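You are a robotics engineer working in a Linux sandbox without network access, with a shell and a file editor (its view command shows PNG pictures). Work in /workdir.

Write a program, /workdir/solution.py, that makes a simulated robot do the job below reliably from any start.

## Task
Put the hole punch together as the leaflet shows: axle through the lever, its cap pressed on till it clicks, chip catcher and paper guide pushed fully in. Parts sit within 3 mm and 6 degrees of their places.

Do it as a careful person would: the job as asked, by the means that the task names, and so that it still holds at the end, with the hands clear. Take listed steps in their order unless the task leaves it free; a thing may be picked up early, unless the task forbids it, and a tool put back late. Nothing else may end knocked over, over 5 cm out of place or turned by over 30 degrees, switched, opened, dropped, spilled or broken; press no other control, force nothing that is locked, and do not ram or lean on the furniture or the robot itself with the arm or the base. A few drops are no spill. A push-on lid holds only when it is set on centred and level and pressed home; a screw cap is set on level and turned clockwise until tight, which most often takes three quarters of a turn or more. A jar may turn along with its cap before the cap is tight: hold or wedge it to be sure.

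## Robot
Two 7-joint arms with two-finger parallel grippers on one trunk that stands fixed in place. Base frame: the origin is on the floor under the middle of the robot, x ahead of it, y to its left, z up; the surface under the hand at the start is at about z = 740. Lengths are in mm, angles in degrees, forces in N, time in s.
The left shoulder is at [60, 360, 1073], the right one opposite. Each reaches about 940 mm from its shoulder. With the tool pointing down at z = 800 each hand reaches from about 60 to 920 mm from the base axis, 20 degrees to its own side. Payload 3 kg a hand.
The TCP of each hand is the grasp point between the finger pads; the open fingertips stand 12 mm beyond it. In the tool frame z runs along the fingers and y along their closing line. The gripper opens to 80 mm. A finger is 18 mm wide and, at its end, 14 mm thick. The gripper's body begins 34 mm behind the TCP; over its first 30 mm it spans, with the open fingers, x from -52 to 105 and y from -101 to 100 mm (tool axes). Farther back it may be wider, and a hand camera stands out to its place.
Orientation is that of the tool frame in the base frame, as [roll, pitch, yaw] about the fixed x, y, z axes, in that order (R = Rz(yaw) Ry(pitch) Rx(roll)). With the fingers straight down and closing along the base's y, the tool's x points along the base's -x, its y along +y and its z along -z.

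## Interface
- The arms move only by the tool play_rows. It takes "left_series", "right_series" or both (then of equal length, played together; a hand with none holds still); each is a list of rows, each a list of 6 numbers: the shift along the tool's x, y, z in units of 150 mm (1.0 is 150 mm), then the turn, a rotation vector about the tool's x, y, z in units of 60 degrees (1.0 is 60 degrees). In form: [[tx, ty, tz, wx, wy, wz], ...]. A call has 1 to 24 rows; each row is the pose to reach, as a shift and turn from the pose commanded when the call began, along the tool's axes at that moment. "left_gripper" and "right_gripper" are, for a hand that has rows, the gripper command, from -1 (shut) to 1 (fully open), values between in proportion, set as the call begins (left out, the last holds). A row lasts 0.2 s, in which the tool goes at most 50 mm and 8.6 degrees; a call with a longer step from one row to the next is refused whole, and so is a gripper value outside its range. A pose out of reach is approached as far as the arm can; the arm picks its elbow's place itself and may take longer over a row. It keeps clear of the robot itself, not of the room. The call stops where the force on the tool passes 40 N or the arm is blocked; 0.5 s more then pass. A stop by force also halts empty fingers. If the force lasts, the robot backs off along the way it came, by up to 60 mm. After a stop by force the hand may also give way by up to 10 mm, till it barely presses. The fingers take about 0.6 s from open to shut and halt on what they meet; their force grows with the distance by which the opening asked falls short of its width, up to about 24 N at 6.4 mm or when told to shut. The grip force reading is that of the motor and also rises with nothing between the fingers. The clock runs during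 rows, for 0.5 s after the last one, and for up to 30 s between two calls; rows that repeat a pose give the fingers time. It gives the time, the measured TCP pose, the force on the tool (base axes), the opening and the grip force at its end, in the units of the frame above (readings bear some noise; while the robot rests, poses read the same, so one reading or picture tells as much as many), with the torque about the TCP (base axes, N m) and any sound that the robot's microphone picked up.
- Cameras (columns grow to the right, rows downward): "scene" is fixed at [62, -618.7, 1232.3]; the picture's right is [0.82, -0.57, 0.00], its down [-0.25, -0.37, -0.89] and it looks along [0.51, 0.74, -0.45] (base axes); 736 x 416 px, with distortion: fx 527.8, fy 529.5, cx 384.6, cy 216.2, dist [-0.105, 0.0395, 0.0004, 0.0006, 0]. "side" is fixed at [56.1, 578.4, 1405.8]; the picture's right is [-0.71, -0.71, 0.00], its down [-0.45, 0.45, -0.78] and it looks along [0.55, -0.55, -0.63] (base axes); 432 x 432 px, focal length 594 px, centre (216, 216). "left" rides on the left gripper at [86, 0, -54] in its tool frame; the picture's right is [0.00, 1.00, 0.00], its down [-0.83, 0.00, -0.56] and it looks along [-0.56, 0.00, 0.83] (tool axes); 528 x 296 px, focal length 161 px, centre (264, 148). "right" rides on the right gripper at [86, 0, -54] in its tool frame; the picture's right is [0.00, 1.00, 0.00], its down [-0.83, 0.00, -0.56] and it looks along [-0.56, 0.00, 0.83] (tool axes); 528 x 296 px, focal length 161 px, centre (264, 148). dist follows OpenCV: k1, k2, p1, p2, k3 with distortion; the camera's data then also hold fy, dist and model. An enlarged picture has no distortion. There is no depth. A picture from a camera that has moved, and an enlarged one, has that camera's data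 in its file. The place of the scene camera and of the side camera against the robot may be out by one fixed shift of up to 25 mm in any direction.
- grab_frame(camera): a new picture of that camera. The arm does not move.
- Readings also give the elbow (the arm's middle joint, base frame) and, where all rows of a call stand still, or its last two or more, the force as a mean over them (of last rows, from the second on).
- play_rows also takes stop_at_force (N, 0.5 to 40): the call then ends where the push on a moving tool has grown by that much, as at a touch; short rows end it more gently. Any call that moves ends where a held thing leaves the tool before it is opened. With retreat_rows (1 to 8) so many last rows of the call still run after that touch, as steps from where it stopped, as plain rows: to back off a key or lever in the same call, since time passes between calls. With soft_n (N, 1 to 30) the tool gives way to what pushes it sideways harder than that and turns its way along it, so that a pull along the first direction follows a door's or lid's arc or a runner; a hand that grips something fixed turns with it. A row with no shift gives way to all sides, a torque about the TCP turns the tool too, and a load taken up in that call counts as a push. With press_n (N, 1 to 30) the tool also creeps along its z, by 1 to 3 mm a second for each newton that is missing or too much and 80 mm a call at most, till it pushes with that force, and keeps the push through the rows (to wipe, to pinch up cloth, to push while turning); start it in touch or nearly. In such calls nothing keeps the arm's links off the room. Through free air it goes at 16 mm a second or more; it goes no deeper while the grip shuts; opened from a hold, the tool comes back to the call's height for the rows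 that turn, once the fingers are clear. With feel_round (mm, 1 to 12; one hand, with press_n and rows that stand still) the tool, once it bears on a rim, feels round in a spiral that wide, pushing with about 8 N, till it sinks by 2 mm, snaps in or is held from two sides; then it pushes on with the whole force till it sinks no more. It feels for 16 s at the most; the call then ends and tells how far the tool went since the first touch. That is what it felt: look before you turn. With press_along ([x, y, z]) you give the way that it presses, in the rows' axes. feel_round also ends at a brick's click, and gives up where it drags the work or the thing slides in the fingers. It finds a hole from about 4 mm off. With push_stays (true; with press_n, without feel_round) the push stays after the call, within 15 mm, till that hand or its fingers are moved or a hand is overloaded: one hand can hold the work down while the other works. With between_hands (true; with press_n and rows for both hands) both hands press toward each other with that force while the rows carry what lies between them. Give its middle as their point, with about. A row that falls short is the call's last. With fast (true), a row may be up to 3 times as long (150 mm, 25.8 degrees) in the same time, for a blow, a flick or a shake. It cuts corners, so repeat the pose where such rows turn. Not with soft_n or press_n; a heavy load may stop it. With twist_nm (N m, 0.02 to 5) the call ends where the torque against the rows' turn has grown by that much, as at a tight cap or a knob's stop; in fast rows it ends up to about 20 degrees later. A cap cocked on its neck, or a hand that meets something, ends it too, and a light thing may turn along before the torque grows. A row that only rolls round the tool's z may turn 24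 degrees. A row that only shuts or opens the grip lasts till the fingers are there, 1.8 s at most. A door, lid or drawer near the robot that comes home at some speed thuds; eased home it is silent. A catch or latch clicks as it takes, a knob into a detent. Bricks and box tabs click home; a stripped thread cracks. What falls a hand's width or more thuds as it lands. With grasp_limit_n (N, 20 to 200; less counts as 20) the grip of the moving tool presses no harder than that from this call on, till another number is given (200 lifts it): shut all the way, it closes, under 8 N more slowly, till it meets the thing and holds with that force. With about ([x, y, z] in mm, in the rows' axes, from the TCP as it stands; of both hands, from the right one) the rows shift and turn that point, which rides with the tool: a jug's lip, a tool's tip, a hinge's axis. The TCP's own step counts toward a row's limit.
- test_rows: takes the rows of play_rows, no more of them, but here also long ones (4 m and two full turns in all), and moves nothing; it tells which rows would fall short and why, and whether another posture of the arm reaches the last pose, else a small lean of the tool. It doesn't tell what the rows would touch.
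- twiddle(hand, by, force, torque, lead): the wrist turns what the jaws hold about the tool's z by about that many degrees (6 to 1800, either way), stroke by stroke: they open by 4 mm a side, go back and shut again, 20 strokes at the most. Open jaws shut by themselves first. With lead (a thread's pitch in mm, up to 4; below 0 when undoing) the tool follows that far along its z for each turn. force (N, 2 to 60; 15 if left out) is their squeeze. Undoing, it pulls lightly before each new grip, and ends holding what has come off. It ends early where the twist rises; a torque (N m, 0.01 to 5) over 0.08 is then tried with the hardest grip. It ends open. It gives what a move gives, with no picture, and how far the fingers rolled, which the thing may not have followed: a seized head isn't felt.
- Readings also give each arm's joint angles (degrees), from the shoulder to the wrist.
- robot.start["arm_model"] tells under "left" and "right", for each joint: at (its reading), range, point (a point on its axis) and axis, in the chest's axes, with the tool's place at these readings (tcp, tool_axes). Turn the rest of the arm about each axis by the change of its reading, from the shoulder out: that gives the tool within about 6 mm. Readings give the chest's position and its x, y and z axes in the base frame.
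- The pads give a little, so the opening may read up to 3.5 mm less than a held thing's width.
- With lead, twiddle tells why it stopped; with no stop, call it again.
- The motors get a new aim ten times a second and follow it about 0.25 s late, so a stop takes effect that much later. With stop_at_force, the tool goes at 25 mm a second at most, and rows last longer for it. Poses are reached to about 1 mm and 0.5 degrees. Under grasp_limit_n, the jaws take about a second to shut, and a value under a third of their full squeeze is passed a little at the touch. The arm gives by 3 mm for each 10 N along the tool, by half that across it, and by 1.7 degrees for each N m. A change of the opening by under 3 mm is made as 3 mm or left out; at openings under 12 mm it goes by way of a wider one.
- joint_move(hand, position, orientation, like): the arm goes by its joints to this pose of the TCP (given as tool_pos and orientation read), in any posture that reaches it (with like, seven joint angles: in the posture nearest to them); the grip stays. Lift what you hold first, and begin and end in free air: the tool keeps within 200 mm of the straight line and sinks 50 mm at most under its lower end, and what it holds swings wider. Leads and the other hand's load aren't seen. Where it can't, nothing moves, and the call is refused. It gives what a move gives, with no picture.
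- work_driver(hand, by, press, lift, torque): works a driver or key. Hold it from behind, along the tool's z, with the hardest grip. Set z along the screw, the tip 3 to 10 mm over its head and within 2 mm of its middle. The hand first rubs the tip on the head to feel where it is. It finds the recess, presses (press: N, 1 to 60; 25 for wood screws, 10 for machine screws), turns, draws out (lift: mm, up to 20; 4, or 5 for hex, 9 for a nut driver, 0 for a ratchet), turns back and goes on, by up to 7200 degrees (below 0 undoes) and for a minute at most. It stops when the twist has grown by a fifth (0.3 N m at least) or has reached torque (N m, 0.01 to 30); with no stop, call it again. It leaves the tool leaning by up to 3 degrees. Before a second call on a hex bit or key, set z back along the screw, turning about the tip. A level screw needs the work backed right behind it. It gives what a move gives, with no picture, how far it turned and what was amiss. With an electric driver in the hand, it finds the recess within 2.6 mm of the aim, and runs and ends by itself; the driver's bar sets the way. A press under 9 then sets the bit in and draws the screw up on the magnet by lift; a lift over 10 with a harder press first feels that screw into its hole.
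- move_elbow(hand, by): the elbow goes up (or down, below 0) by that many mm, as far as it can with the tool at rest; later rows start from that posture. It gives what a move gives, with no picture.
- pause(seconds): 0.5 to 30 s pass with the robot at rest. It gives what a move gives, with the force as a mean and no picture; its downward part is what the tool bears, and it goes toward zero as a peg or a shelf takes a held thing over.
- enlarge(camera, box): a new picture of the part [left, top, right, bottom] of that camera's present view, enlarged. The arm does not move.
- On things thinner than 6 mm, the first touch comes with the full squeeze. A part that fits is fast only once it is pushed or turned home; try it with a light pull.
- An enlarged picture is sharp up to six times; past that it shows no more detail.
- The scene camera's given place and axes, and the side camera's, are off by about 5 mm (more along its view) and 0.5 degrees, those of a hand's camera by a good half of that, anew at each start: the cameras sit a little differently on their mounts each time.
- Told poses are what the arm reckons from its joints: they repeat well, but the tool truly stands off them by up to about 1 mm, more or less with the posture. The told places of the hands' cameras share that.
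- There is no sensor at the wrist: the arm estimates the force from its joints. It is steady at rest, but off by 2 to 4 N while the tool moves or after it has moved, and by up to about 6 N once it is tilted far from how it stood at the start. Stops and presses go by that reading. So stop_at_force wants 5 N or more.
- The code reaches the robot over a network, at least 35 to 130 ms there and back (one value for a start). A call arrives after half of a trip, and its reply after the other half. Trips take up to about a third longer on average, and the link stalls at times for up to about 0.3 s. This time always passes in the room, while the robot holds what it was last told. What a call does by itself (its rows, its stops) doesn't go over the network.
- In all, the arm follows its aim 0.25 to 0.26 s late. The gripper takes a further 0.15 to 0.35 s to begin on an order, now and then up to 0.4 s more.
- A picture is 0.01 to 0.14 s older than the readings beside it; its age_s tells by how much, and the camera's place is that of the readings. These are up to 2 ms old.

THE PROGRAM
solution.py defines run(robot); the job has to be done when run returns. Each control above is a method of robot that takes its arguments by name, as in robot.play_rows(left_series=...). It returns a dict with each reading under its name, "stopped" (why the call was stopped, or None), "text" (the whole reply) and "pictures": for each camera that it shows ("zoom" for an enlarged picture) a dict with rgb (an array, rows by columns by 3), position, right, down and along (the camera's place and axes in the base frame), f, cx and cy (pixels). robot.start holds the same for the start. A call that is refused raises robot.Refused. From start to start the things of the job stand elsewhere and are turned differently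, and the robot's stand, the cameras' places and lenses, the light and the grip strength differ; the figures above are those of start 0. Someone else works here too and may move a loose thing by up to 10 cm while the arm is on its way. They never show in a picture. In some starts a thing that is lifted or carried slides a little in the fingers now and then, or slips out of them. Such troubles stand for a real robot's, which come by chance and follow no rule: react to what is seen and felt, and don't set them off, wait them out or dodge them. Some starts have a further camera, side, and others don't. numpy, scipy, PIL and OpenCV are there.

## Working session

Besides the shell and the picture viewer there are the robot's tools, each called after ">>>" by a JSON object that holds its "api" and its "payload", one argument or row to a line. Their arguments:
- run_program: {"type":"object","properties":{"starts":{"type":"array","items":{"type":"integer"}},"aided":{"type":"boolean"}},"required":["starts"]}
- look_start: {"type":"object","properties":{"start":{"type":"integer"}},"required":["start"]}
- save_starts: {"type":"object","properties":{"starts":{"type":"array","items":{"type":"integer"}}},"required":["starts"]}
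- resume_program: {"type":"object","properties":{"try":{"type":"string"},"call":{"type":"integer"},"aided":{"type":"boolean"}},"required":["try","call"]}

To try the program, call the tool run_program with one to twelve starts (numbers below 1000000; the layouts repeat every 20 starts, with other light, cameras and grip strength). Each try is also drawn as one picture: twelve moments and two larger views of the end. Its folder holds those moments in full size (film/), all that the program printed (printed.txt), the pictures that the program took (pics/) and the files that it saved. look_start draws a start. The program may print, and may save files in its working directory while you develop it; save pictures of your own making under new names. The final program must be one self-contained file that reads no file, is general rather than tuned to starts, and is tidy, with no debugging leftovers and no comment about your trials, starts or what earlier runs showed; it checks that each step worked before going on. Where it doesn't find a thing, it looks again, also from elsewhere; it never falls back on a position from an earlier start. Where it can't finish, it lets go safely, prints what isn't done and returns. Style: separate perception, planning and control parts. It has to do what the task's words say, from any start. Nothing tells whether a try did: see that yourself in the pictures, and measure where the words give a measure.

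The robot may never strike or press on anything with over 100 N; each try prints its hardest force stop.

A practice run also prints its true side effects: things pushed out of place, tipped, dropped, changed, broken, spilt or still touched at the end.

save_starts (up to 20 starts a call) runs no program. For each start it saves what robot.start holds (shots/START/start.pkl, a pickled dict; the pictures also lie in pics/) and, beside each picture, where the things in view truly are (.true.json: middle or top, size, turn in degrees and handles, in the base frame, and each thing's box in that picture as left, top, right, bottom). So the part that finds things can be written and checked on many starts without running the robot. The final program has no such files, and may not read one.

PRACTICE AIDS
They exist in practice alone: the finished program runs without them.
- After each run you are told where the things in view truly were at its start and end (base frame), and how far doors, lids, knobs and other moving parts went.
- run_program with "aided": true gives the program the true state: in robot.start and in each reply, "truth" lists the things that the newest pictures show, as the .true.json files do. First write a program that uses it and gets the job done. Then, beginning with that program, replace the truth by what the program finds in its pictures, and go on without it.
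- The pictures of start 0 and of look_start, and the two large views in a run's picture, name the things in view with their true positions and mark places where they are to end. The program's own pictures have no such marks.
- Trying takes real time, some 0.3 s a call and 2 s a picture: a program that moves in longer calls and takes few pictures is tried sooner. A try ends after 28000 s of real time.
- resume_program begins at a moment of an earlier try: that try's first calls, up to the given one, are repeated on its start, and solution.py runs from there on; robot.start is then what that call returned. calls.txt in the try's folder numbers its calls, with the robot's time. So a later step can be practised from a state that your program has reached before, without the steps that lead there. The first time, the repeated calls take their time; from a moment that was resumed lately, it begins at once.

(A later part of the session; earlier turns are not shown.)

```bash
cd /workdir/dev && cat src/00_geometry.py src/20_edges.py
```

```text
"""Assembles a two-hole punch with two arms.

The file has five parts: geometry, shapes, perception, planning and control, followed by the job's steps.
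Lengths are in mm and angles in degrees; a pose is a 4 x 4 matrix.
"""
import contextlib
import copy
import dataclasses
import functools
import itertools
import operator

import cv2
import numpy as np
from scipy.spatial.transform import Rotation

# ======================================================================================================================
# Geometry
# ======================================================================================================================

X, Y, Z = np.eye(3)


def unit(v):
    v = np.asarray(v, float)
    return v / np.maximum(np.linalg.norm(v, axis=-1, keepdims=True), 1e-12)


def pose(position=(0, 0, 0), rotation=None):
    result = np.eye(4)
    result[:3, 3] = position
    if rotation is not None:
        result[:3, :3] = rotation
    return result


def turn(axis, degrees):
    """The pose that turns about an axis through the origin."""
    return pose(rotation=Rotation.from_rotvec(unit(axis) * degrees, degrees=True).as_matrix())


def nudge(six):
    """The pose given by a shift and a rotation vector."""
    return pose(six[:3], Rotation.from_rotvec(np.array(six[3:], float), degrees=True).as_matrix())


def rotation_vector(rotation):
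    return Rotation.from_matrix(rotation).as_rotvec(degrees=True)


def as_six(transform):
    return np.r_[transform[:3, 3], rotation_vector(transform[:3, :3])]


def inverse(transform):
    rotation = transform[:3, :3].T
    return pose(-rotation @ transform[:3, 3], rotation)


def apply(transform, points):
    return np.asarray(points, float) @ transform[:3, :3].T + transform[:3, 3]


def shifted(transform, shift):
    """The pose moved along the base's axes."""
    return pose(shift) @ transform


def gap(a, b):
    """Distance and angle between two poses."""
    six = as_six(inverse(a) @ b)
    return np.linalg.norm(six[:3]), np.linalg.norm(six[3:])


def angle_between(a, b):
    return np.degrees(np.arccos(np.clip(unit(a) @ unit(b), -1, 1)))


def across(axis):
    """Two unit vectors that make a right-handed frame with the axis."""
    first = unit(np.cross(Z if abs(unit(axis)[2]) < 0.9 else Y, axis))
    return first, np.cross(unit(axis), first)


def along(position, axis):
    """A pose whose z is the given axis."""
    return pose(position, np.column_stack([*across(axis), unit(axis)]))


def hand_pose(position, yaw=0.0, tilt=0.0):
    """A tool pose: straight down, tilted away from the camera's side, then turned about the vertical."""
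    return pose(position) @ turn(Z, yaw) @ turn(Y, 180 - tilt)


def lean_and_yaw(tool):
    """Splits a tool's rotation into a lean from straight down (a rotation vector) and a turn about the vertical."""
    lean = unit(np.cross(-Z, tool[:3, 2])) * angle_between(-Z, tool[:3, 2])
    forward = -nudge(np.r_[0, 0, 0, -lean])[:3, :3] @ tool[:3, 0]
    return lean, np.degrees(np.arctan2(forward[1], forward[0]))


def between(start, end, step=40.0, degrees=7.5):
    """Poses along the straight way from start (left out) to end."""
    six = as_six(inverse(start) @ end)
    count = max(1, int(np.ceil(max(np.linalg.norm(six[:3]) / step, np.linalg.norm(six[3:]) / degrees))))
    return [start @ nudge(six * i / count) for i in range(1, count + 1)]


# ======================================================================================================================
# Perception: pictures and the fitting of shapes to their edges
# ======================================================================================================================

CHANCE = 0.2
DRIFT, STEADY = np.repeat([1.0, 0.15], 3), np.repeat([0.2, 0.1], 3)


def sample(image, pixels):
    """The image's values at a two-dimensional array of pixels."""
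    return cv2.remap(image, pixels.astype(np.float32), None, cv2.INTER_LINEAR, borderMode=cv2.BORDER_REPLICATE)


def tint(name, rgb):
    """Whether colours, balanced so that the table is grey, are of the named kind."""
    red, green, blue = np.moveaxis(rgb + 0.04, -1, 0)
    if name == "red":
        return (red > 1.7 * green) & (red > 1.7 * blue)
    if name == "gold":
        return (blue < 0.56 * green) & (green > 0.66 * red)
    if name == "blue":
        return (blue > 1.45 * red) & (blue > 1.15 * green)
    if name == "teal":
        return (green > 1.45 * red) & (blue < 1.15 * green)
    if name == "steel":
        return (red < 1.35 * blue) & (green < 1.25 * blue)
    plain = np.abs(np.log(red / blue)) + np.abs(np.log(green ** 2 / red / blue)) < 0.42
    return plain & (green < 0.62) if name == "black" else plain


def grain(rgb):
    """How the grain of a picture grows with its brightness."""
    return np.sqrt(rgb.mean(axis=-1) + 8) / 8


def edge_field(rgb):
    """Each pixel's edge as a complex number: its strength (0 to 1), and twice the angle of its normal."""
    slopes = np.gradient(rgb, axis=1) + 1j * np.gradient(rgb, axis=0)
    doubled = (slopes ** 2).sum(axis=2) / grain(rgb) ** 2
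    size = np.abs(doubled).astype(np.float32)
    field = doubled / (cv2.dilate(size, np.ones((3, 3))) + max(20 * np.median(size), 6))
    return (cv2.GaussianBlur(np.dstack([field.real, field.imag]), (0, 0), 0.7) @ (1, 1j)).astype(np.complex64)


def hidden(points, eye, blockers, own=None):
    """Whether any of the shapes, other than the points' own, lies between each point and the eye."""
    result = np.zeros(len(points), bool)
    rays = unit(points - eye)
    for shape, place in blockers:
        middle = apply(place, shape.middle) - eye
        near = np.flatnonzero(np.linalg.norm(np.cross(rays, middle), axis=1) < shape.extent)
        if shape is not own and len(near):
            back = inverse(place)
            result[near] |= shape.hides(apply(back, points[near]), apply(back, eye))
    return result


class Layer:
    """An image in which edges are sought."""

    def __init__(self, rgb):
        self.rgb, self.fields = rgb, {}
        self.smooth = cv2.GaussianBlur(rgb, (0, 0), 0.8)
        slope = np.linalg.norm(cv2.blur(self.smooth[:, 2:] - self.smooth[:, :-2], (1, 5)), axis=2) / 2
        self.noise = max(float(np.percentile(slope / grain(self.smooth[:, 1:-1]), 40)), 0.3)

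    def edges(self, shrink):
        """The edge field of the picture made smaller by a whole factor."""
        if shrink not in self.fields:
            height, width = np.array(self.rgb.shape[:2]) // shrink
            small = cv2.resize(self.rgb[:height * shrink, :width * shrink], (width, height), interpolation=cv2.INTER_AREA)
            self.fields[shrink] = edge_field(cv2.GaussianBlur(small, (0, 0), 0.8))
        return self.fields[shrink]

    def edges_near(self, pixels, normals, reach, stride):
        """Offsets and strengths (0 to 1) of the edges that cross each normal within a reach, at a stride of pixels."""
        if ("smooth", stride) not in self.fields:
            self.fields["smooth", stride] = cv2.GaussianBlur(self.rgb, (0, 0), 0.8 * stride)
        count = int(np.ceil(reach / stride)) + 2
        steps = np.arange(-count, count + 1) * stride
        sideways = normals[:, None, ::-1] * (stride, -stride)
        lines = pixels[:, None] + normals[:, None] * steps[:, None]
        profile = sum(sample(self.fields["smooth", stride], lines + k * sideways) for k in (-2.4, -1.2, 0, 1.2, 2.4))
        slope = np.linalg.norm(profile[:, 2:] - profile[:, :-2], axis=2) / 10
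        before, here, after = slope[:, :-2], slope[:, 1:-1], slope[:, 2:]
        peak = (here >= before) & (here > after)
        offsets = steps[2:-2] + np.where(peak, 0.5 * stride * (before - after) / np.minimum(before - 2 * here + after, -1e-6), 0)
        contrast = np.maximum(here / self.noise / grain(profile[:, 2:-2] / 5) - 1.8, 0)
        return offsets, peak * contrast / (contrast + 3)


class View(Layer):
    """A picture, its camera, and the shapes that are known to stand in its way.

    `tools` holds both hands' poses at that time; pictures from one posture of an arm have the same `station`.
    """

    def __init__(self, picture, camera=None, tools=None, station=None, blockers=()):
        super().__init__(np.asarray(picture["rgb"], np.float32))
        self.camera, self.tools, self.station, self.blockers = camera, tools, station, blockers
        self.focal = picture["f"]
        self.centre = np.array([picture["cx"], picture["cy"]]) - 0.5
        self.size = np.array(self.rgb.shape[1::-1])

    @property
    def matte(self):
        """The picture with most of its brightness taken out, so that gleams and shadows fade and colours stay."""
        if "matte" not in self.fields:
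            self.fields["matte"] = Layer(self.rgb * (110 / (self.rgb.mean(axis=2, keepdims=True) + 10)) ** 0.85)
        return self.fields["matte"]

    def tinted(self, name):
        if name not in self.fields:
            self.fields[name] = cv2.blur(tint(name, self.smooth / self.grey).astype(np.float32), (3, 3))
        return self.fields[name]

    def pixels(self, local):
        return self.centre + self.focal * local[..., :2] / np.maximum(local[..., 2:], 1e-3)

    def project(self, points):
        return self.pixels(apply(inverse(self.camera), points))

    def holds(self, pixels, border=3):
        return np.all((pixels >= border) & (pixels <= self.size - 1 - border), axis=-1)

    def rays(self, pixels):
        flat = (np.asarray(pixels, float) - self.centre) / self.focal
        return unit(np.concatenate([flat, np.ones_like(flat[..., :1])], axis=-1) @ self.camera[:3, :3].T)

    def on_level(self, pixels, height):
        """Where the pixels' rays meet a horizontal plane."""
        rays, eye = self.rays(pixels), self.camera[:3, 3]
        return eye + rays * (height - eye[2]) / np.minimum(rays[..., 2:], -1e-3)

    def grey(self):
        """The colour that the most nearly neutral part of the picture has."""
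        pixels = self.smooth[::6, ::6].reshape(-1, 3) + 1
        cast = np.ptp(np.log(pixels), axis=1)
        return np.median(pixels[cast <= max(0.3, np.percentile(cast, 10))], axis=0)


class Outline:
    """The edge samples of a shape that a view shows."""

    def __init__(self, view, shape, relative):
        """`relative` is the shape's pose in the camera's frame."""
        self.view, self.layer = view, view.matte if shape.shiny else view
        self.shape, self.relative = shape, relative
        eye = inverse(relative)[:3, 3]
        points = shape.edge_points(eye)
        local = apply(relative, points)
        pixels = view.pixels(local)
        tangents = (view.pixels(local + 0.01 * shape.tangents @ relative[:3, :3].T) - pixels) / 0.01
        length = np.linalg.norm(tangents, axis=1) * local[:, 2] / view.focal
        chosen = np.flatnonzero(view.holds(pixels) & (local[:, 2] > 20) & (length > 0.25))
        chosen = chosen[~shape.hides(points[chosen], eye)]
        self.chosen = chosen[~hidden(apply(view.camera, local[chosen]), view.camera[:3, 3], view.blockers, shape)]
        self.points, self.pixels = points[self.chosen], pixels[self.chosen]
        self.normals = unit(tangents[self.chosen, ::-1] * (1, -1))
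        self.sharp = self.chosen < shape.sharp
        self.lengths = length[self.chosen] * shape.spacing
        self.scale = view.focal / (np.median(local[self.chosen, 2]) if len(self.chosen) else 200)

    def slide(self, radius, colour=None):
        """Slides the outline by up to so many mm: the most evidence for it, the share of it seen there, and the shift."""
        if len(self.chosen) < 5:
            return 0.0, 0.0, np.zeros(2)
        shrink = max(1, round(self.scale / 1.8))
        steps = np.arange(-int(radius * self.scale / shrink), int(radius * self.scale / shrink) + 1)
        shifts = np.array(list(itertools.product(steps, steps)))
        shares, length = self.edge_shares(self.pixels + shrink * shifts[:, None], shrink)
        if colour:
            filled, area = self.colour_shares(shifts * shrink, colour)
            shares = shares * np.minimum(1, filled / (0.45 if colour in ("grey", "steel") else 0.75))
            length = length + (0 if colour in ("grey", "steel") else 0.3 * area * filled)
        evidence = (shares - CHANCE) * length
        best = evidence.argmax()
        return evidence[best], shares[best], shifts[best] * shrink

    def colour_shares(self, shifts, colour):
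        """For each shift, the share of the shape's area that has the colour; and that area."""
        cell = max(2.0, self.shape.extent / 15)
        local = apply(self.relative, self.shape.skin(cell))
        pixels = self.view.pixels(local)
        blocked = hidden(apply(self.view.camera, local), self.view.camera[:3, 3], self.view.blockers, self.shape)
        pixels = pixels[self.view.holds(pixels) & ~blocked]
        pixels = pixels[np.unique(np.round(pixels / self.scale / cell) @ (1, 1j), return_index=True)[1]]
        if not len(pixels):
            return np.zeros(len(shifts)), 0.0
        pixels = pixels.mean(axis=0) + 0.92 * (pixels - pixels.mean(axis=0))
        return sample(self.view.tinted(colour), pixels + shifts[:, None]).mean(axis=1), len(pixels) * cell ** 2

    def edge_shares(self, pixels, shrink):
        """For each placing of the samples, the share of the outline that edges bear out; and the outline's length.

        Edges along and across the outline's main direction must both be there, so that a mere line counts little.
        """
        field = self.layer.edges(shrink)
        spots = np.clip((pixels + 0.5) / shrink, 0, np.array(field.shape[::-1]) - 1).astype(int)
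        apart = (self.pixels[:, None] - self.pixels) / self.scale
        twins = np.exp(-np.einsum("ijk,ik->ij", apart, self.normals) ** 2 - (apart ** 2).sum(axis=2) / 16)
        crowd = twins * (self.normals @ self.normals.T) ** 2 @ self.lengths / (4 * np.sqrt(np.pi))
        weights = self.lengths / np.maximum(crowd, 1)
        doubled = (self.normals @ (1, -1j)) ** 2
        lengthwise = (1 + np.cos(np.angle(doubled) - np.angle(weights @ doubled))) / 2
        support = (field[spots[..., 1], spots[..., 0]] * doubled).real
        shares = [np.maximum(support @ (weights * part), 0) / (weights @ part + 1) for part in (lengthwise, 1 - lengthwise)]
        length = weights @ np.where(self.sharp, 1, 0.4)
        return np.sqrt(shares[0] * shares[1]) * weights.sum() / max(length, 1e-6), length


class Sighting(Outline):
    """An outline with each sample matched to an edge of the picture."""

    def __init__(self, view, shape, relative, distance):
        """Edges are sought within the distance, in mm."""
        super().__init__(view, shape, relative)
        stride = max(1, round(2 * self.scale / shape.detail) / 2)
        self.reach = reach = max(distance * self.scale, 2.5 * stride)
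        self.offsets = self.strengths = np.zeros(0)
        if len(self.chosen):
            offsets, strengths = self.layer.edges_near(self.pixels, self.normals, reach, stride)
            best = np.argmax(strengths * np.exp(-0.5 * (offsets / (0.6 * reach)) ** 2), axis=1)[:, None]
            self.offsets = np.take_along_axis(offsets, best, 1)[:, 0]
            self.strengths = np.take_along_axis(strengths, best, 1)[:, 0] * self.sharp

    def misses(self, shape, relative):
        """How far, in pixels, the samples are from their edges with the shape at this pose."""
        points = shape.edge_points(inverse(relative)[:3, 3], self.chosen)
        moved = self.view.pixels(apply(relative, points)) - self.pixels
        return np.sum(moved * self.normals, axis=1) - self.offsets


def fit_edges(arrange, spreads, distances, start=None):
    """Finds the numbers that lay shapes onto the edges of pictures.

    `arrange(numbers)` lists (view, shape, pose in the camera's frame); `spreads` tell how far from zero each number
    is expected to be; `distances` are how far edges are sought in each round.
    """
    spreads = np.asarray(spreads, float)
    numbers = np.zeros(len(spreads)) if start is None else np.array(start, float)
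    for distance in distances:
        items = arrange(numbers)
        sightings = [Sighting(*item, distance) for item in items]
        misses = np.concatenate([-s.offsets for s in sightings])
        strengths = np.concatenate([s.strengths * s.shape.trust for s in sightings])
        reach = np.concatenate([np.full(len(s.offsets), s.reach) for s in sightings])
        columns = []
        for probe in np.eye(len(numbers)) * 0.01:
            moved = [s.misses(new[1], new[2]) if new[1] is not old[1] or np.any(new[2] != old[2]) else -s.offsets
                     for s, old, new in zip(sightings, items, arrange(numbers + probe))]
            columns.append((np.concatenate(moved) - misses) / 0.01)
        slopes = np.array(columns).T
        step = np.zeros(len(numbers))
        for scale in (0.8, 0.45, 0.3):
            weights = strengths / (1 + ((misses + slopes @ step) / (scale * reach)) ** 2) ** 2 / (0.7 + 0.35 * reach) ** 2
            normal = slopes.T @ (slopes * weights[:, None]) + np.diag(spreads ** -2.0)
            step = -np.linalg.solve(normal, slopes.T @ (weights * misses) + numbers / spreads ** 2)
        numbers = numbers + step
    return numbers


class Body:
    """A shape whose pose is sought; with a hand, the pose is relative to that hand's tool.

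    The spreads tell how far it may be off along and about the axes of the base, at the shape's middle, or of the tool.
    """

    def __init__(self, shape, place, spreads, hand=None):
        self.shape, self.pose, self.spreads, self.hand = shape, place, spreads, hand

    def moved(self, six):
        pivot = np.zeros(3) if self.hand else apply(self.pose, self.shape.middle)
        return shifted(nudge(six) @ shifted(self.pose, -pivot), pivot)

    def carrier(self, view):
        """The frame in which the pose is given, as seen from the view's camera."""
        return inverse(view.camera) @ (view.tools[self.hand] if self.hand else np.eye(4))

    def outline(self, view):
        return Outline(view, self.shape, self.carrier(view) @ self.pose)

    def search(self, views, limits, steps, blur, doubt=0.05):
        """Moves to the best of a grid of poses; `doubt` is the share of the evidence that is lost at each limit."""
        axes = [np.arange(-int(limit / step), int(limit / step) + 1) * step for limit, step in zip(limits, steps)]
        sixes = np.array(list(itertools.product(*axes)))
        weights = np.exp(-doubt * np.sum((sixes / np.maximum(limits, 1)) ** 2, axis=1))
        return self.choose(views, np.array([self.moved(six) for six in sixes]), blur, weights)

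    def choose(self, views, poses, blur, weights=1.0):
        """Moves to the best of the poses and returns the evidence for it; edges count within about `blur` mm."""
        evidence = np.zeros(len(poses))
        for view in views:
            outline = self.outline(view)
            if len(outline.chosen) >= 5:
                relative = self.carrier(view) @ poses
                pixels = view.pixels(outline.points @ relative[:, :3, :3].transpose(0, 2, 1) + relative[:, None, :3, 3])
                shares, length = outline.edge_shares(pixels, max(1, round(outline.scale * blur / 1.5)))
                evidence += shares * length
        self.pose = poses[np.argmax(evidence * weights)]
        return evidence.max()

    def has_slid(self, before, after):
        """Whether the edges on the body differ between two pictures from the camera of the hand that holds it."""
        points = apply(self.pose, self.shape.skin(max(1.0, self.shape.extent / 40)))
        for view in (before, after):
            local = apply(self.carrier(view), points)
            blocked = hidden(apply(view.camera, local), view.camera[:3, 3], view.blockers, self.shape)
            points = points[view.holds(view.pixels(local)) & ~blocked]
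        if len(points) < 20:
            return True

        def edges(view, slide):
            local = apply(self.carrier(view) @ nudge(slide), points)
            shrink = max(1, round(view.focal / np.median(local[:, 2]) / 3))
            field = view.edges(shrink)
            return unit(sample(np.dstack([field.real, field.imag]), (view.pixels(local)[None] + 0.5) / shrink - 0.5).ravel())

        slides = [(x, 0, z, 0, swing, 0) for x, z, swing in itertools.product((0, -1.5, 1.5), (0, -1.5, 1.5), (0, -2, 2))]
        likeness = np.array([edges(after, slide) for slide in slides]) @ edges(before, slides[0])
        return likeness[0] < max(0.55, likeness.max() - 0.04)

    def share(self, views):
        """The share of the visible outline that the pictures bear out."""
        outlines = [self.outline(view) for view in views]
        weights = [outline.lengths.sum() for outline in outlines]
        return np.dot([outline.slide(0.6)[1] for outline in outlines], weights) / max(sum(weights), 30)


def register(views, body, trusted):
    """Shifts the body, and the camera of each station but the trusted one, until all views show it in one place."""
    outlines, views, shifts = [body.outline(view) for view in views], [copy.copy(view) for view in views], {}
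    for station in {view.station for view in views}:
        best = max((outline for outline in outlines if outline.view.station == station), key=lambda o: o.lengths.sum())
        evidence, _, shift = best.slide(4.0)
        shifts[station] = (evidence > 5) * best.view.camera[:3, :2] @ shift / best.scale
    body.pose = shifted(body.pose, shifts[trusted])
    for view in views:
        view.camera = shifted(view.camera, shifts[trusted] - shifts[view.station])
    return views


def refine(views, bodies, distances, trusted=None):
    """Fits bodies to pictures together, and returns the views with their cameras corrected.

    A camera's place is off a little with each posture of its arm; the trusted station is the reference.
    """
    stations = list(dict.fromkeys(view.station for view in views))
    carriers = [[body.carrier(view) for body in bodies] for view in views]

    def arrange(numbers):
        sixes = numbers.reshape(-1, 6)
        places = [body.moved(six) for body, six in zip(bodies, sixes)]
        drifts = dict(zip(stations, map(nudge, sixes[len(bodies):])))
        return [(view, body.shape, drifts[view.station] @ carrier @ place)
                for view, row in zip(views, carriers) for body, carrier, place in zip(bodies, row, places)]

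    spreads = [body.spreads for body in bodies] + [STEADY if station == trusted else DRIFT for station in stations]
    sixes = fit_edges(arrange, np.concatenate(spreads), distances).reshape(-1, 6)
    for body, six in zip(bodies, sixes):
        body.pose = body.moved(six)
    views = [copy.copy(view) for view in views]
    for view in views:
        view.camera = view.camera @ inverse(nudge(sixes[len(bodies) + stations.index(view.station)]))
    return views
```

```bash
cd /workdir/dev && cat src/22_scene.py src/24_search.py
```

```text
# ======================================================================================================================
# Perception: what is known of the scene
# ======================================================================================================================

KIT = {"lever": 1, "catcher": 1, "guide": 1, "axle": 1, "pin": 2, "cap": 1, "spring": 2}
KIT_ORDER = {kind: rank for rank, kind in enumerate(KIT)}
ROUND = ("spring", "pin", "axle", "cap")
SMALL = ("spring", "pin", "cap")
BALANCE = {"lever": 30, "catcher": 85, "guide": 85, "axle": 93, "pin": 35, "cap": 9, "spring": 10}
UPRIGHT = turn(Y, -90)
TABLE_HEIGHT = 740.0


class Thing:
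    """A part of the kit; once it is fitted, it has a `seat` on the frame and is `short` of home by so much."""

    def __init__(self, kind, place):
        self.kind, self.pose, self.shape = kind, place, SHAPES[kind]
        self.evidence = self.share = self.short = 0.0
        self.seat, self.clicked = None, False

    @property
    def middle(self):
        return apply(self.pose, self.shape.middle)

    def overlaps(self, other):
        return any(np.mean(a.shape.distance(apply(inverse(a.pose) @ b.pose, b.shape.skin())) < 2.5) > 0.3
                   for a, b in ((self, other), (other, self)))


def levelled(kind, place):
    """A round part's pose, spun about its axis so that its y is horizontal."""
    if kind not in ROUND:
        return place
    side, top = across(place[:3, 0])
    return pose(place[:3, 3], np.column_stack([place[:3, 0], side, top]))


def end_for_end(kind, place):
    return place @ pose(2 * SHAPES[kind].middle[0] * X) @ turn(Z, 180)


def flattened(place, height):
    """The pose of something that stands flat at a height."""
    return pose((*place[:2, 3], height)) @ turn(Z, np.degrees(np.arctan2(place[1, 0], place[0, 0])))


class Scene:
    """The board, the frame, the parts and the things that stand about them."""

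    def __init__(self):
        self.board = self.frame = self.leaflet = None
        self.clutter = np.zeros((0, 3))
        self.things, self.mistakes = [], []

    @property
    def table(self):
        return self.board[2, 3] - BOARD_THICKNESS

    def move_frame(self, place):
        self.frame = flattened(place, self.board[2, 3])
        for thing in self.things:
            if thing.seat is not None:
                thing.pose = self.frame @ thing.seat.before(thing.short)

    def loose(self, kind):
        return [thing for thing in self.things if thing.kind == kind and thing.seat is None]

    def fitted(self, kind):
        return [thing for thing in self.things if thing.kind == kind and thing.seat is not None]

    def free_seats(self, kind):
        return [seat for seat in SEATS[kind] if not any(thing.seat is seat for thing in self.things)]

    def dismiss(self, thing):
        """Forgets a part that is not there, and keeps it from being found again."""
        self.things.remove(thing)
        self.mistakes.append(thing)

    def solids(self, without=()):
        """Shapes and poses of what stands on the board."""
        parts = [(thing.shape, thing.pose) for thing in self.things if thing not in without]
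        return [(SHAPES["frame"], self.frame)] + parts + [(SHAPES["bushings"], self.board)]

    def surroundings(self):
        return [(SHAPES["board"], self.board)] + [(SHAPES["leaflet"], self.leaflet)] * (self.leaflet is not None)

    def has_room_for(self, thing):
        """Whether a loose part at its pose would be outside the frame and the larger parts."""
        skin = apply(thing.pose, thing.shape.skin())
        small = [other for other in self.things if other is thing or KIT_ORDER[other.kind] > KIT_ORDER[thing.kind]]
        return all(np.mean(shape.distance(apply(inverse(place), skin)) < -1.5) < 0.15
                   for shape, place in self.solids(small)[:-1])

    def ground(self, points, inset=0.0):
        """The height of the table, board or frame under each point."""
        heights = [SHAPES[kind].heights(apply(inverse(place), points), inset) + place[2, 3]
                   for kind, place in (("board", self.board), ("frame", self.frame))]
        return np.maximum(np.max(heights, axis=0), self.table)

    def settle(self, kind, place, tipping=24):
        """The pose in which a part comes to rest if it is let down from this one and may tip by so much."""
        balance = pose(BALANCE[kind] * X)
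        poses = [place @ balance @ turn(Y, pitch) @ inverse(balance) for pitch in np.arange(-tipping, tipping + 1, 2.0)]
        points = np.array([apply(p, np.vstack([SHAPES[kind].corners, SHAPES[kind].skin(7.0)])) for p in poses])
        hover = (points[..., 2] - self.ground(points.reshape(-1, 3), 1.5).reshape(len(poses), -1)).min(axis=1)
        return shifted(poses[hover.argmax()], -hover.max() * Z)

    def snap(self, kind, place):
        """A small part's pose, put right where it is nearly upright or nearly at rest on the ground."""
        if kind not in SMALL:
            return place
        middle, upright = SHAPES[kind].middle, abs(place[2, 0]) > 0.95
        if upright:
            place = pose(apply(place, middle)) @ turn(Y, -90 * np.sign(place[2, 0])) @ pose(-middle)
        settled = self.settle(kind, levelled(kind, place), 0 if upright else 6)
        return settled if np.linalg.norm(apply(settled, middle) - apply(place, middle)) < 3.5 else place


# ======================================================================================================================
# Perception: finding things
# ======================================================================================================================

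TINTS = {"lever": "red", "pin": "gold", "cap": "black", "spring": "steel", "axle": "grey", "catcher": "grey", "guide": "grey"}
RADII = {"spring": 6, "cap": 5, "pin": 14}
RESTS = {"axle": pose((104.5, -102, 18.3)) @ turn(Z, -90), "cap": pose((-21, -263, 13.9)) @ turn(Z, 90)}


class TopView:
    """A view laid out flat on a horizontal plane, with x along its columns and y along its rows."""

    def __init__(self, view, low, high, level, cell=1.0):
        self.view, self.level, self.cell = view, level, cell
        x, y = np.meshgrid(np.arange(low[0], high[0], cell), np.arange(low[1], high[1], cell))
        self.points = np.dstack([x, y, np.full(x.shape, level)])
        self.pixels = view.project(self.points)
        self.valid = view.holds(self.pixels, 6)
        self.wanted = np.ones(x.shape, bool)
        self.rgb = sample(view.smooth, self.pixels)

    def mask(self, name):
        return (tint(name, self.rgb / self.view.grey) & self.valid).astype(np.float32)

    def cover(self, solids, border=2):
        """Takes the cells that these solids hide out of the search."""
        hidden = np.zeros(self.valid.shape, np.uint8)
        for shape, place in solids:
            for rings in shape.rings:
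                corners, eye = apply(place, np.vstack(rings)), self.view.camera[:3, 3]
                flat = eye + (corners - eye) * (eye[2] - self.level) / np.maximum(eye[2] - corners[:, 2:], 10)
                cells = (flat - self.points[0, 0])[:, :2] / self.cell
                cv2.fillConvexPoly(hidden, cv2.convexHull(cells.astype(np.int32)), 1)
        self.valid = self.valid & ~cv2.dilate(hidden, np.ones((2 * border + 1,) * 2)).astype(bool)

    def peaks(self, scores, count, apart):
        """The cells with the highest scores, each well away from the better ones."""
        scores = np.where(self.valid & self.wanted, scores, 0).astype(np.float32)
        for _ in range(count):
            cell = np.unravel_index(scores.argmax(), scores.shape)
            if scores[cell] <= 0:
                return
            yield cell
            cv2.circle(scores, cell[::-1], apart, 0, -1)

    def match(self, shape, colour, count):
        """The places of its middle, and the headings, at which a level shape's outline and colour fit best."""
        eye = shape.middle + 5000 * Z
        points = shape.edge_points(eye)
        seen = (np.abs(shape.tangents[:, 2]) < 0.5) & ~shape.hides(points, eye)
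        spots = (points[seen] - shape.middle) @ (1, 1j, 0) / 2
        doubled = -(shape.tangents[seen, :2] @ (1, 1j)) ** 2
        field = edge_field(sample((self.view.matte if shape.shiny else self.view).smooth, self.pixels)) * self.valid * cv2.dilate(self.mask(colour), np.ones((5, 5)))
        field = cv2.GaussianBlur(np.dstack([field.real, field.imag]), (0, 0), 1.3)[::2, ::2]
        half, headings, scores = int(shape.extent / 2) + 2, np.arange(0, 360, 4), []
        for spin in np.exp(1j * np.radians(headings)):
            kernel = np.zeros((2 * half + 1,) * 2, np.complex64)
            cells = np.round(spots * spin)
            kernel[cells.imag.astype(int) + half, cells.real.astype(int) + half] = doubled * spin ** 2
            scores.append(cv2.filter2D(field[..., 0], -1, kernel.real, borderType=cv2.BORDER_CONSTANT)
                          + cv2.filter2D(field[..., 1], -1, kernel.imag, borderType=cv2.BORDER_CONSTANT))
        best = np.kron(np.max(scores, axis=0), np.ones((2, 2)))[:self.valid.shape[0], :self.valid.shape[1]]
        return [(self.points[i, j], headings[np.argmax([s[i // 2, j // 2] for s in scores])])
                for i, j in self.peaks(best, count, 40)]

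    def centroid(self, weights, spot, radius):
        weights = weights * (np.linalg.norm(self.points - spot, axis=2) < radius)
        return np.tensordot(weights, self.points) / weights.sum() if weights.any() else spot

    def blobs(self, weights, size, count, least):
        """The middles of the strongest blobs."""
        density = cv2.GaussianBlur((weights * self.valid).astype(np.float32), (0, 0), size / 4)
        return [self.points[cell] for cell in self.peaks(density - least, count, int(size))]


def postures_of(kind):
    """The rotations in which a small round part may rest."""
    lying = [turn(Z, heading) for heading in range(0, 180 if kind == "spring" else 360, 10 if kind == "pin" else 15)]
    return lying + [UPRIGHT] + [inverse(UPRIGHT)] * (kind != "spring")


def guesses(kind, top):
    """Rough places of a kind of part: where its middle is seen, and the rotations worth trying there."""
    mask = top.mask(TINTS[kind])
    if kind == "pin":
        spots = [top.centroid(mask, spot, radius) for spot in top.blobs(mask, 30, 2, 0.15) for radius in (42, 22)]
    elif kind == "cap":
        spots = top.blobs(mask - 1.5 * cv2.blur(mask, (45, 45)), 22, 2, 0.2)
    elif kind == "spring":
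        shade = top.rgb.mean(axis=2) / top.view.grey.mean()
        spots = top.blobs(np.minimum(np.abs(cv2.GaussianBlur(shade, (0, 0), 2.0) - shade), 0.25) * mask, 20, 4, 0.025)
    else:
        return [(spot, [turn(Z, heading + more) for more in (-1.5, 0, 1.5, 178.5, 180, 181.5)])
                for spot, heading in top.match(SHAPES[kind], TINTS[kind], 2)]
    return [(spot, postures_of(kind)) for spot in spots]


def rest_along(scene, kind, eye, spot, rotation, tipping):
    """The resting pose of a part whose middle lies on the ray from the eye through the spot."""
    shape, middle = SHAPES[kind], spot
    for _ in range(2):
        place = pose(middle) @ rotation @ pose(-shape.middle)
        if kind == "pin" and rotation[2, 0] > 0.9:
            place = shifted(place, (scene.board[2, 3] - place[2, 3]) * Z)
        else:
            place = scene.settle(kind, place, tipping)
        settled = apply(place, shape.middle)
        middle = eye + (spot - eye) * (settled[2] - eye[2]) / (spot[2] - eye[2])
    return shifted(place, middle - settled)


def slide_onto(view, kind, place, radius):
    """Moves a pose across the view to where the picture bears it out best; also returns the evidence."""
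    outline = Outline(view, SHAPES[kind], inverse(view.camera) @ place)
    evidence, _, shift = outline.slide(radius, TINTS.get(kind))
    return shifted(place, view.camera[:3, :2] @ shift / outline.scale), evidence


def appraise(views, kind, place):
    """A part at this pose, with the evidence for it in the views and the share of its outline that they bear out."""
    outlines = [Outline(view, SHAPES[kind], inverse(view.camera) @ place) for view in views]
    evidence, shares = np.array([outline.slide(1.0, TINTS.get(kind))[:2] for outline in outlines]).T
    lengths = [outline.lengths.sum() for outline in outlines]
    thing = Thing(kind, levelled(kind, place))
    thing.evidence, thing.share = evidence.sum(), shares @ lengths / max(sum(lengths), 30)
    return thing


def identify(scene, kind, views, spot, rotations, radius):
    """The best fit of a resting part round a spot of the first view."""
    view, shape, eye = views[0], SHAPES[kind], views[0].camera[:3, 3]
    tries = []
    for rotation, tipping in itertools.product(rotations, (24,) if kind in SMALL else (24, 0)):
        place, evidence = slide_onto(view, kind, rest_along(scene, kind, eye, spot, rotation, tipping), radius)
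        tries.append((place, rotation, evidence + sum(slide_onto(other, kind, place, 3)[1] for other in views[1:])))
    found = []
    for (place, rotation, _), tipping in itertools.product(sorted(tries, key=lambda item: -item[2])[:3], (24, 0)):
        place = rest_along(scene, kind, eye, apply(place, shape.middle), rotation, tipping)
        body = Body(shape, slide_onto(view, kind, place, 4)[0], (3, 3, 0.7, 2, 2, 6))
        found.append(appraise(refine(views, [body], (3, 2, 1.5, 1, 0.7), view.station), kind, body.pose))
    return max(found, key=lambda thing: thing.evidence)


def right_way_round(views, place, expected):
    """The cap's pose or that pose end for end, going by where its dark hole is seen, or else by the expected pose."""
    rings = np.multiply.outer((3, 6.8), [(0, np.cos(t), np.sin(t)) for t in np.arange(16) * np.pi / 8])

    def evidence(option):
        total = 0.02 * option[:3, 0] @ expected[:3, 0]
        for view in views:
            pixels = view.project(apply(slide_onto(view, "cap", option, 2.5)[0], rings))
            inner, outer = np.log(np.median(sample(view.smooth.mean(axis=2), pixels), axis=1) + 2)
            facing = option[:3, 0] @ unit(option[:3, 3] - view.camera[:3, 3])
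            total += max(facing - 0.1, 0) * (min(abs(outer - inner), 0.3) - 0.15)
        return total

    return max(place, end_for_end("cap", place), key=evidence)


def recognise(scene, thing, views):
    """The best fit of a part in close views: near the pose that it is thought to have, or at rest in another."""
    kind, views = thing.kind, sorted(views, key=lambda view: view.camera[2, 2])
    body = Body(thing.shape, thing.pose, (3, 3, 2, 3, 3, 4))
    body.search(views, (4.5, 4.5, 3, 0, 0, 3), np.full(6, 1.5), 1.5)
    tracked = appraise(refine(views, [body], (3, 2, 1.5, 1, 0.7), views[0].station), kind, body.pose)
    rotations = postures_of(kind) if kind in SMALL else [flattened(shifted(thing.pose, -thing.pose[:3, 3]), 0) @ turn(Z, more) for more in (0, 180)]
    best = max(tracked, identify(scene, kind, views, thing.middle, rotations, 8), key=lambda found: found.evidence)
    if kind == "cap":
        best.pose = right_way_round(views, best.pose, thing.pose)
    return best


def top_view(scene, view, low, high, level):
    """A top view in which what is known to stand on the table is left out of the search."""
    top = TopView(view, low, high, level)
    on_frame = int(level > scene.frame[2, 3] + 20)
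    top.cover(scene.solids()[on_frame:-1] + scene.surroundings()[1:])
    return top


def find_parts(scene, views):
    """Replaces the scene's loose parts by those that the views show best."""
    scene.things = [thing for thing in scene.things if thing.seat is not None]
    for view in views:
        view.blockers = list(view.blockers) + scene.solids()
    tops = []
    for view in views:
        eye, middle = view.camera[:3, 3], scene.board[:3, 3]
        top = top_view(scene, view, (middle[0] - 390, eye[1] - 330), (middle[0] + 200, eye[1] + 330), middle[2] + 6)
        top.wanted = (top.points[..., 1] - middle[1]) * np.sign(eye[1] - middle[1]) > -25
        tops.append(top)
    for kind in KIT:
        add_parts(scene, kind, tops)
        for top in tops:
            top.cover([(thing.shape, thing.pose) for thing in scene.loose(kind)])


def add_parts(scene, kind, tops, least_share=CHANCE):
    """Looks for a kind of part in top views, and keeps as many of the best finds as the kit has."""
    wanted, found = KIT[kind] - len(scene.fitted(kind)), scene.loose(kind)
    for top in tops * (wanted > 0):
        found += [identify(scene, kind, [top.view], spot, rotations, RADII.get(kind, 18)) for spot, rotations in guesses(kind, top)]
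        if kind in RESTS:
            place, _ = slide_onto(top.view, kind, scene.board @ RESTS[kind], 4)
            found.append(appraise([top.view], kind, place))
            found[-1].evidence *= 1.5
    scene.things = [thing for thing in scene.things if thing not in found]
    for thing in sorted(found, key=lambda thing: -thing.evidence):
        others = [other for other in scene.things + scene.mistakes if other.kind == kind]
        plausible = thing.share > least_share and not any(map(thing.overlaps, others)) and scene.has_room_for(thing)
        if plausible and len(scene.loose(kind)) < wanted:
            scene.things.append(thing)


def hiding_places(scene, last_seen):
    """Spots to search when a part is not seen from above: on and round the frame, then all over the table."""
    near = apply(scene.frame, [(110, 25, 0), (110, -25, 0), (-25, 10, 21), (-25, -10, 21), (20, 95, 0), (20, -95, 0)])
    far = apply(scene.board, [(x, y, 0) for x in (-110, 70, -290) for y in (0, -180, 180, -360, 360)])
    return [spot for spots in (near, far) for spot in sorted(spots, key=lambda spot: np.linalg.norm(spot - last_seen))]


def blue_spot(views, height):
    """Roughly where the frame is, going by its colour."""
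    spots = []
    for view in views:
        eye = view.camera[:3, 3]
        top = TopView(view, eye[:2] - (350, 600), eye[:2] + 600, height + 35, 5.0)
        spots += [(cv2.GaussianBlur(top.mask("blue"), (0, 0), 10), top)]
    density, top = max(spots, key=lambda item: item[0].max())
    cell = np.unravel_index(density.argmax(), density.shape)
    return top.points[cell] - 35 * Z if density[cell] > 0.2 else None


def find_frame(views, spot, fitted=()):
    """The frame's pose, from a rough place and with any heading; the fitted parts hide some of it."""
    bodies = [Body(SHAPES["frame"], pose(spot) @ turn(Z, yaw), (5, 5, 0.5, 0.1, 0.1, 3)) for yaw in range(-180, 180, 12)]
    body = max(bodies, key=lambda body: body.search(views, (45, 45, 0, 0, 0, 4), (5, 5, 1, 1, 1, 4), 4))
    views = [copy.copy(view) for view in views]
    for view in views:
        view.blockers = list(view.blockers) + [(thing.shape, body.pose @ thing.seat.pose) for thing in fitted]
    body.search(views, (6, 6, 0, 0, 0, 4), (1.5, 1.5, 1, 1, 1, 1), 1.5)
    return body.pose if body.share(refine(views, [body], (3, 2, 1.5, 1))) > 0.22 else None


def find_board(views, frame):
    """The pose of the board on which the frame stands."""
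    body = Body(SHAPES["board"], flattened(frame, frame[2, 3]), (3, 3, 0.05, 0.02, 0.02, 1))
    body.search(views, (70, 70, 0, 0, 0, 6), (5, 5, 1, 1, 1, 1.5), 4)
    refine(views, [body], (6, 4, 2, 1.5))
    return flattened(body.pose, frame[2, 3])


def ring_contrast(view, inner, outer, places):
    """For each pose, how much brighter the picture is at the inner points than at the outer ones."""
    brightness, total = cv2.GaussianBlur(np.log(view.smooth.mean(axis=2) + 10), (0, 0), 0.8), 0
    pixels = [view.project(np.einsum("nij,mj->nmi", places[:, :3, :3], ring) + places[:, None, :3, 3]) for ring in (inner, outer)]
    step = sample(brightness, pixels[0]) - sample(brightness, pixels[1])
    return (np.clip(step, -0.3, 0.3) * view.holds(pixels[0]) * view.holds(pixels[1])).sum(axis=1)


def find_leaflet(scene, views):
    """The pose of the bright card behind the board, if there is one."""
    shape = SHAPES["leaflet"]
    inward = np.cross(shape.tangents, shape.planes[0, 4, :3])
    inward *= np.sign(np.sum(inward * (shape.points.mean(axis=0) - shape.points), axis=1))[:, None]
    place = scene.board @ pose((220, 0, -BOARD_THICKNESS))
    for width, steps in ((10, (8, 12, 3)), (3, (1.5, 2, 0.5))):
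        grid = itertools.product(np.arange(-11, 12) * steps[0], np.arange(-12, 13) * steps[1], np.arange(-5, 6) * steps[2])
        places = np.array([place @ pose((x, y, 0)) @ turn(Z, yaw) for x, y, yaw in grid])
        contrast = sum(ring_contrast(view, shape.points + width * inward, shape.points - width * inward, places) for view in views)
        place = places[contrast.argmax()]
    return place if contrast.max() > 5 else None


def find_clutter(scene, views):
    """Points on the heap of cloth beside the board, taken to rise steeply from its rim."""
    points = [np.zeros((0, 3))]
    for view in views:
        eye = view.camera[:3, 3]
        top = TopView(view, eye[:2] - (350, 500), eye[:2] + 500, scene.table, 5.0)
        heap = cv2.morphologyEx(top.mask("teal").astype(np.uint8), cv2.MORPH_CLOSE, np.ones((3, 3)))
        inside = cv2.distanceTransform(cv2.morphologyEx(heap, cv2.MORPH_OPEN, np.ones((5, 5))), cv2.DIST_L2, 3) * top.cell
        chosen = (inside > 0) & (np.sign(top.points[..., 1] - scene.board[1, 3]) == np.sign(eye[1] - scene.board[1, 3]))
        points.append(top.points[chosen] + np.outer(np.minimum(1.5 * inside[chosen], 150), Z))
    return np.vstack(points)
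```

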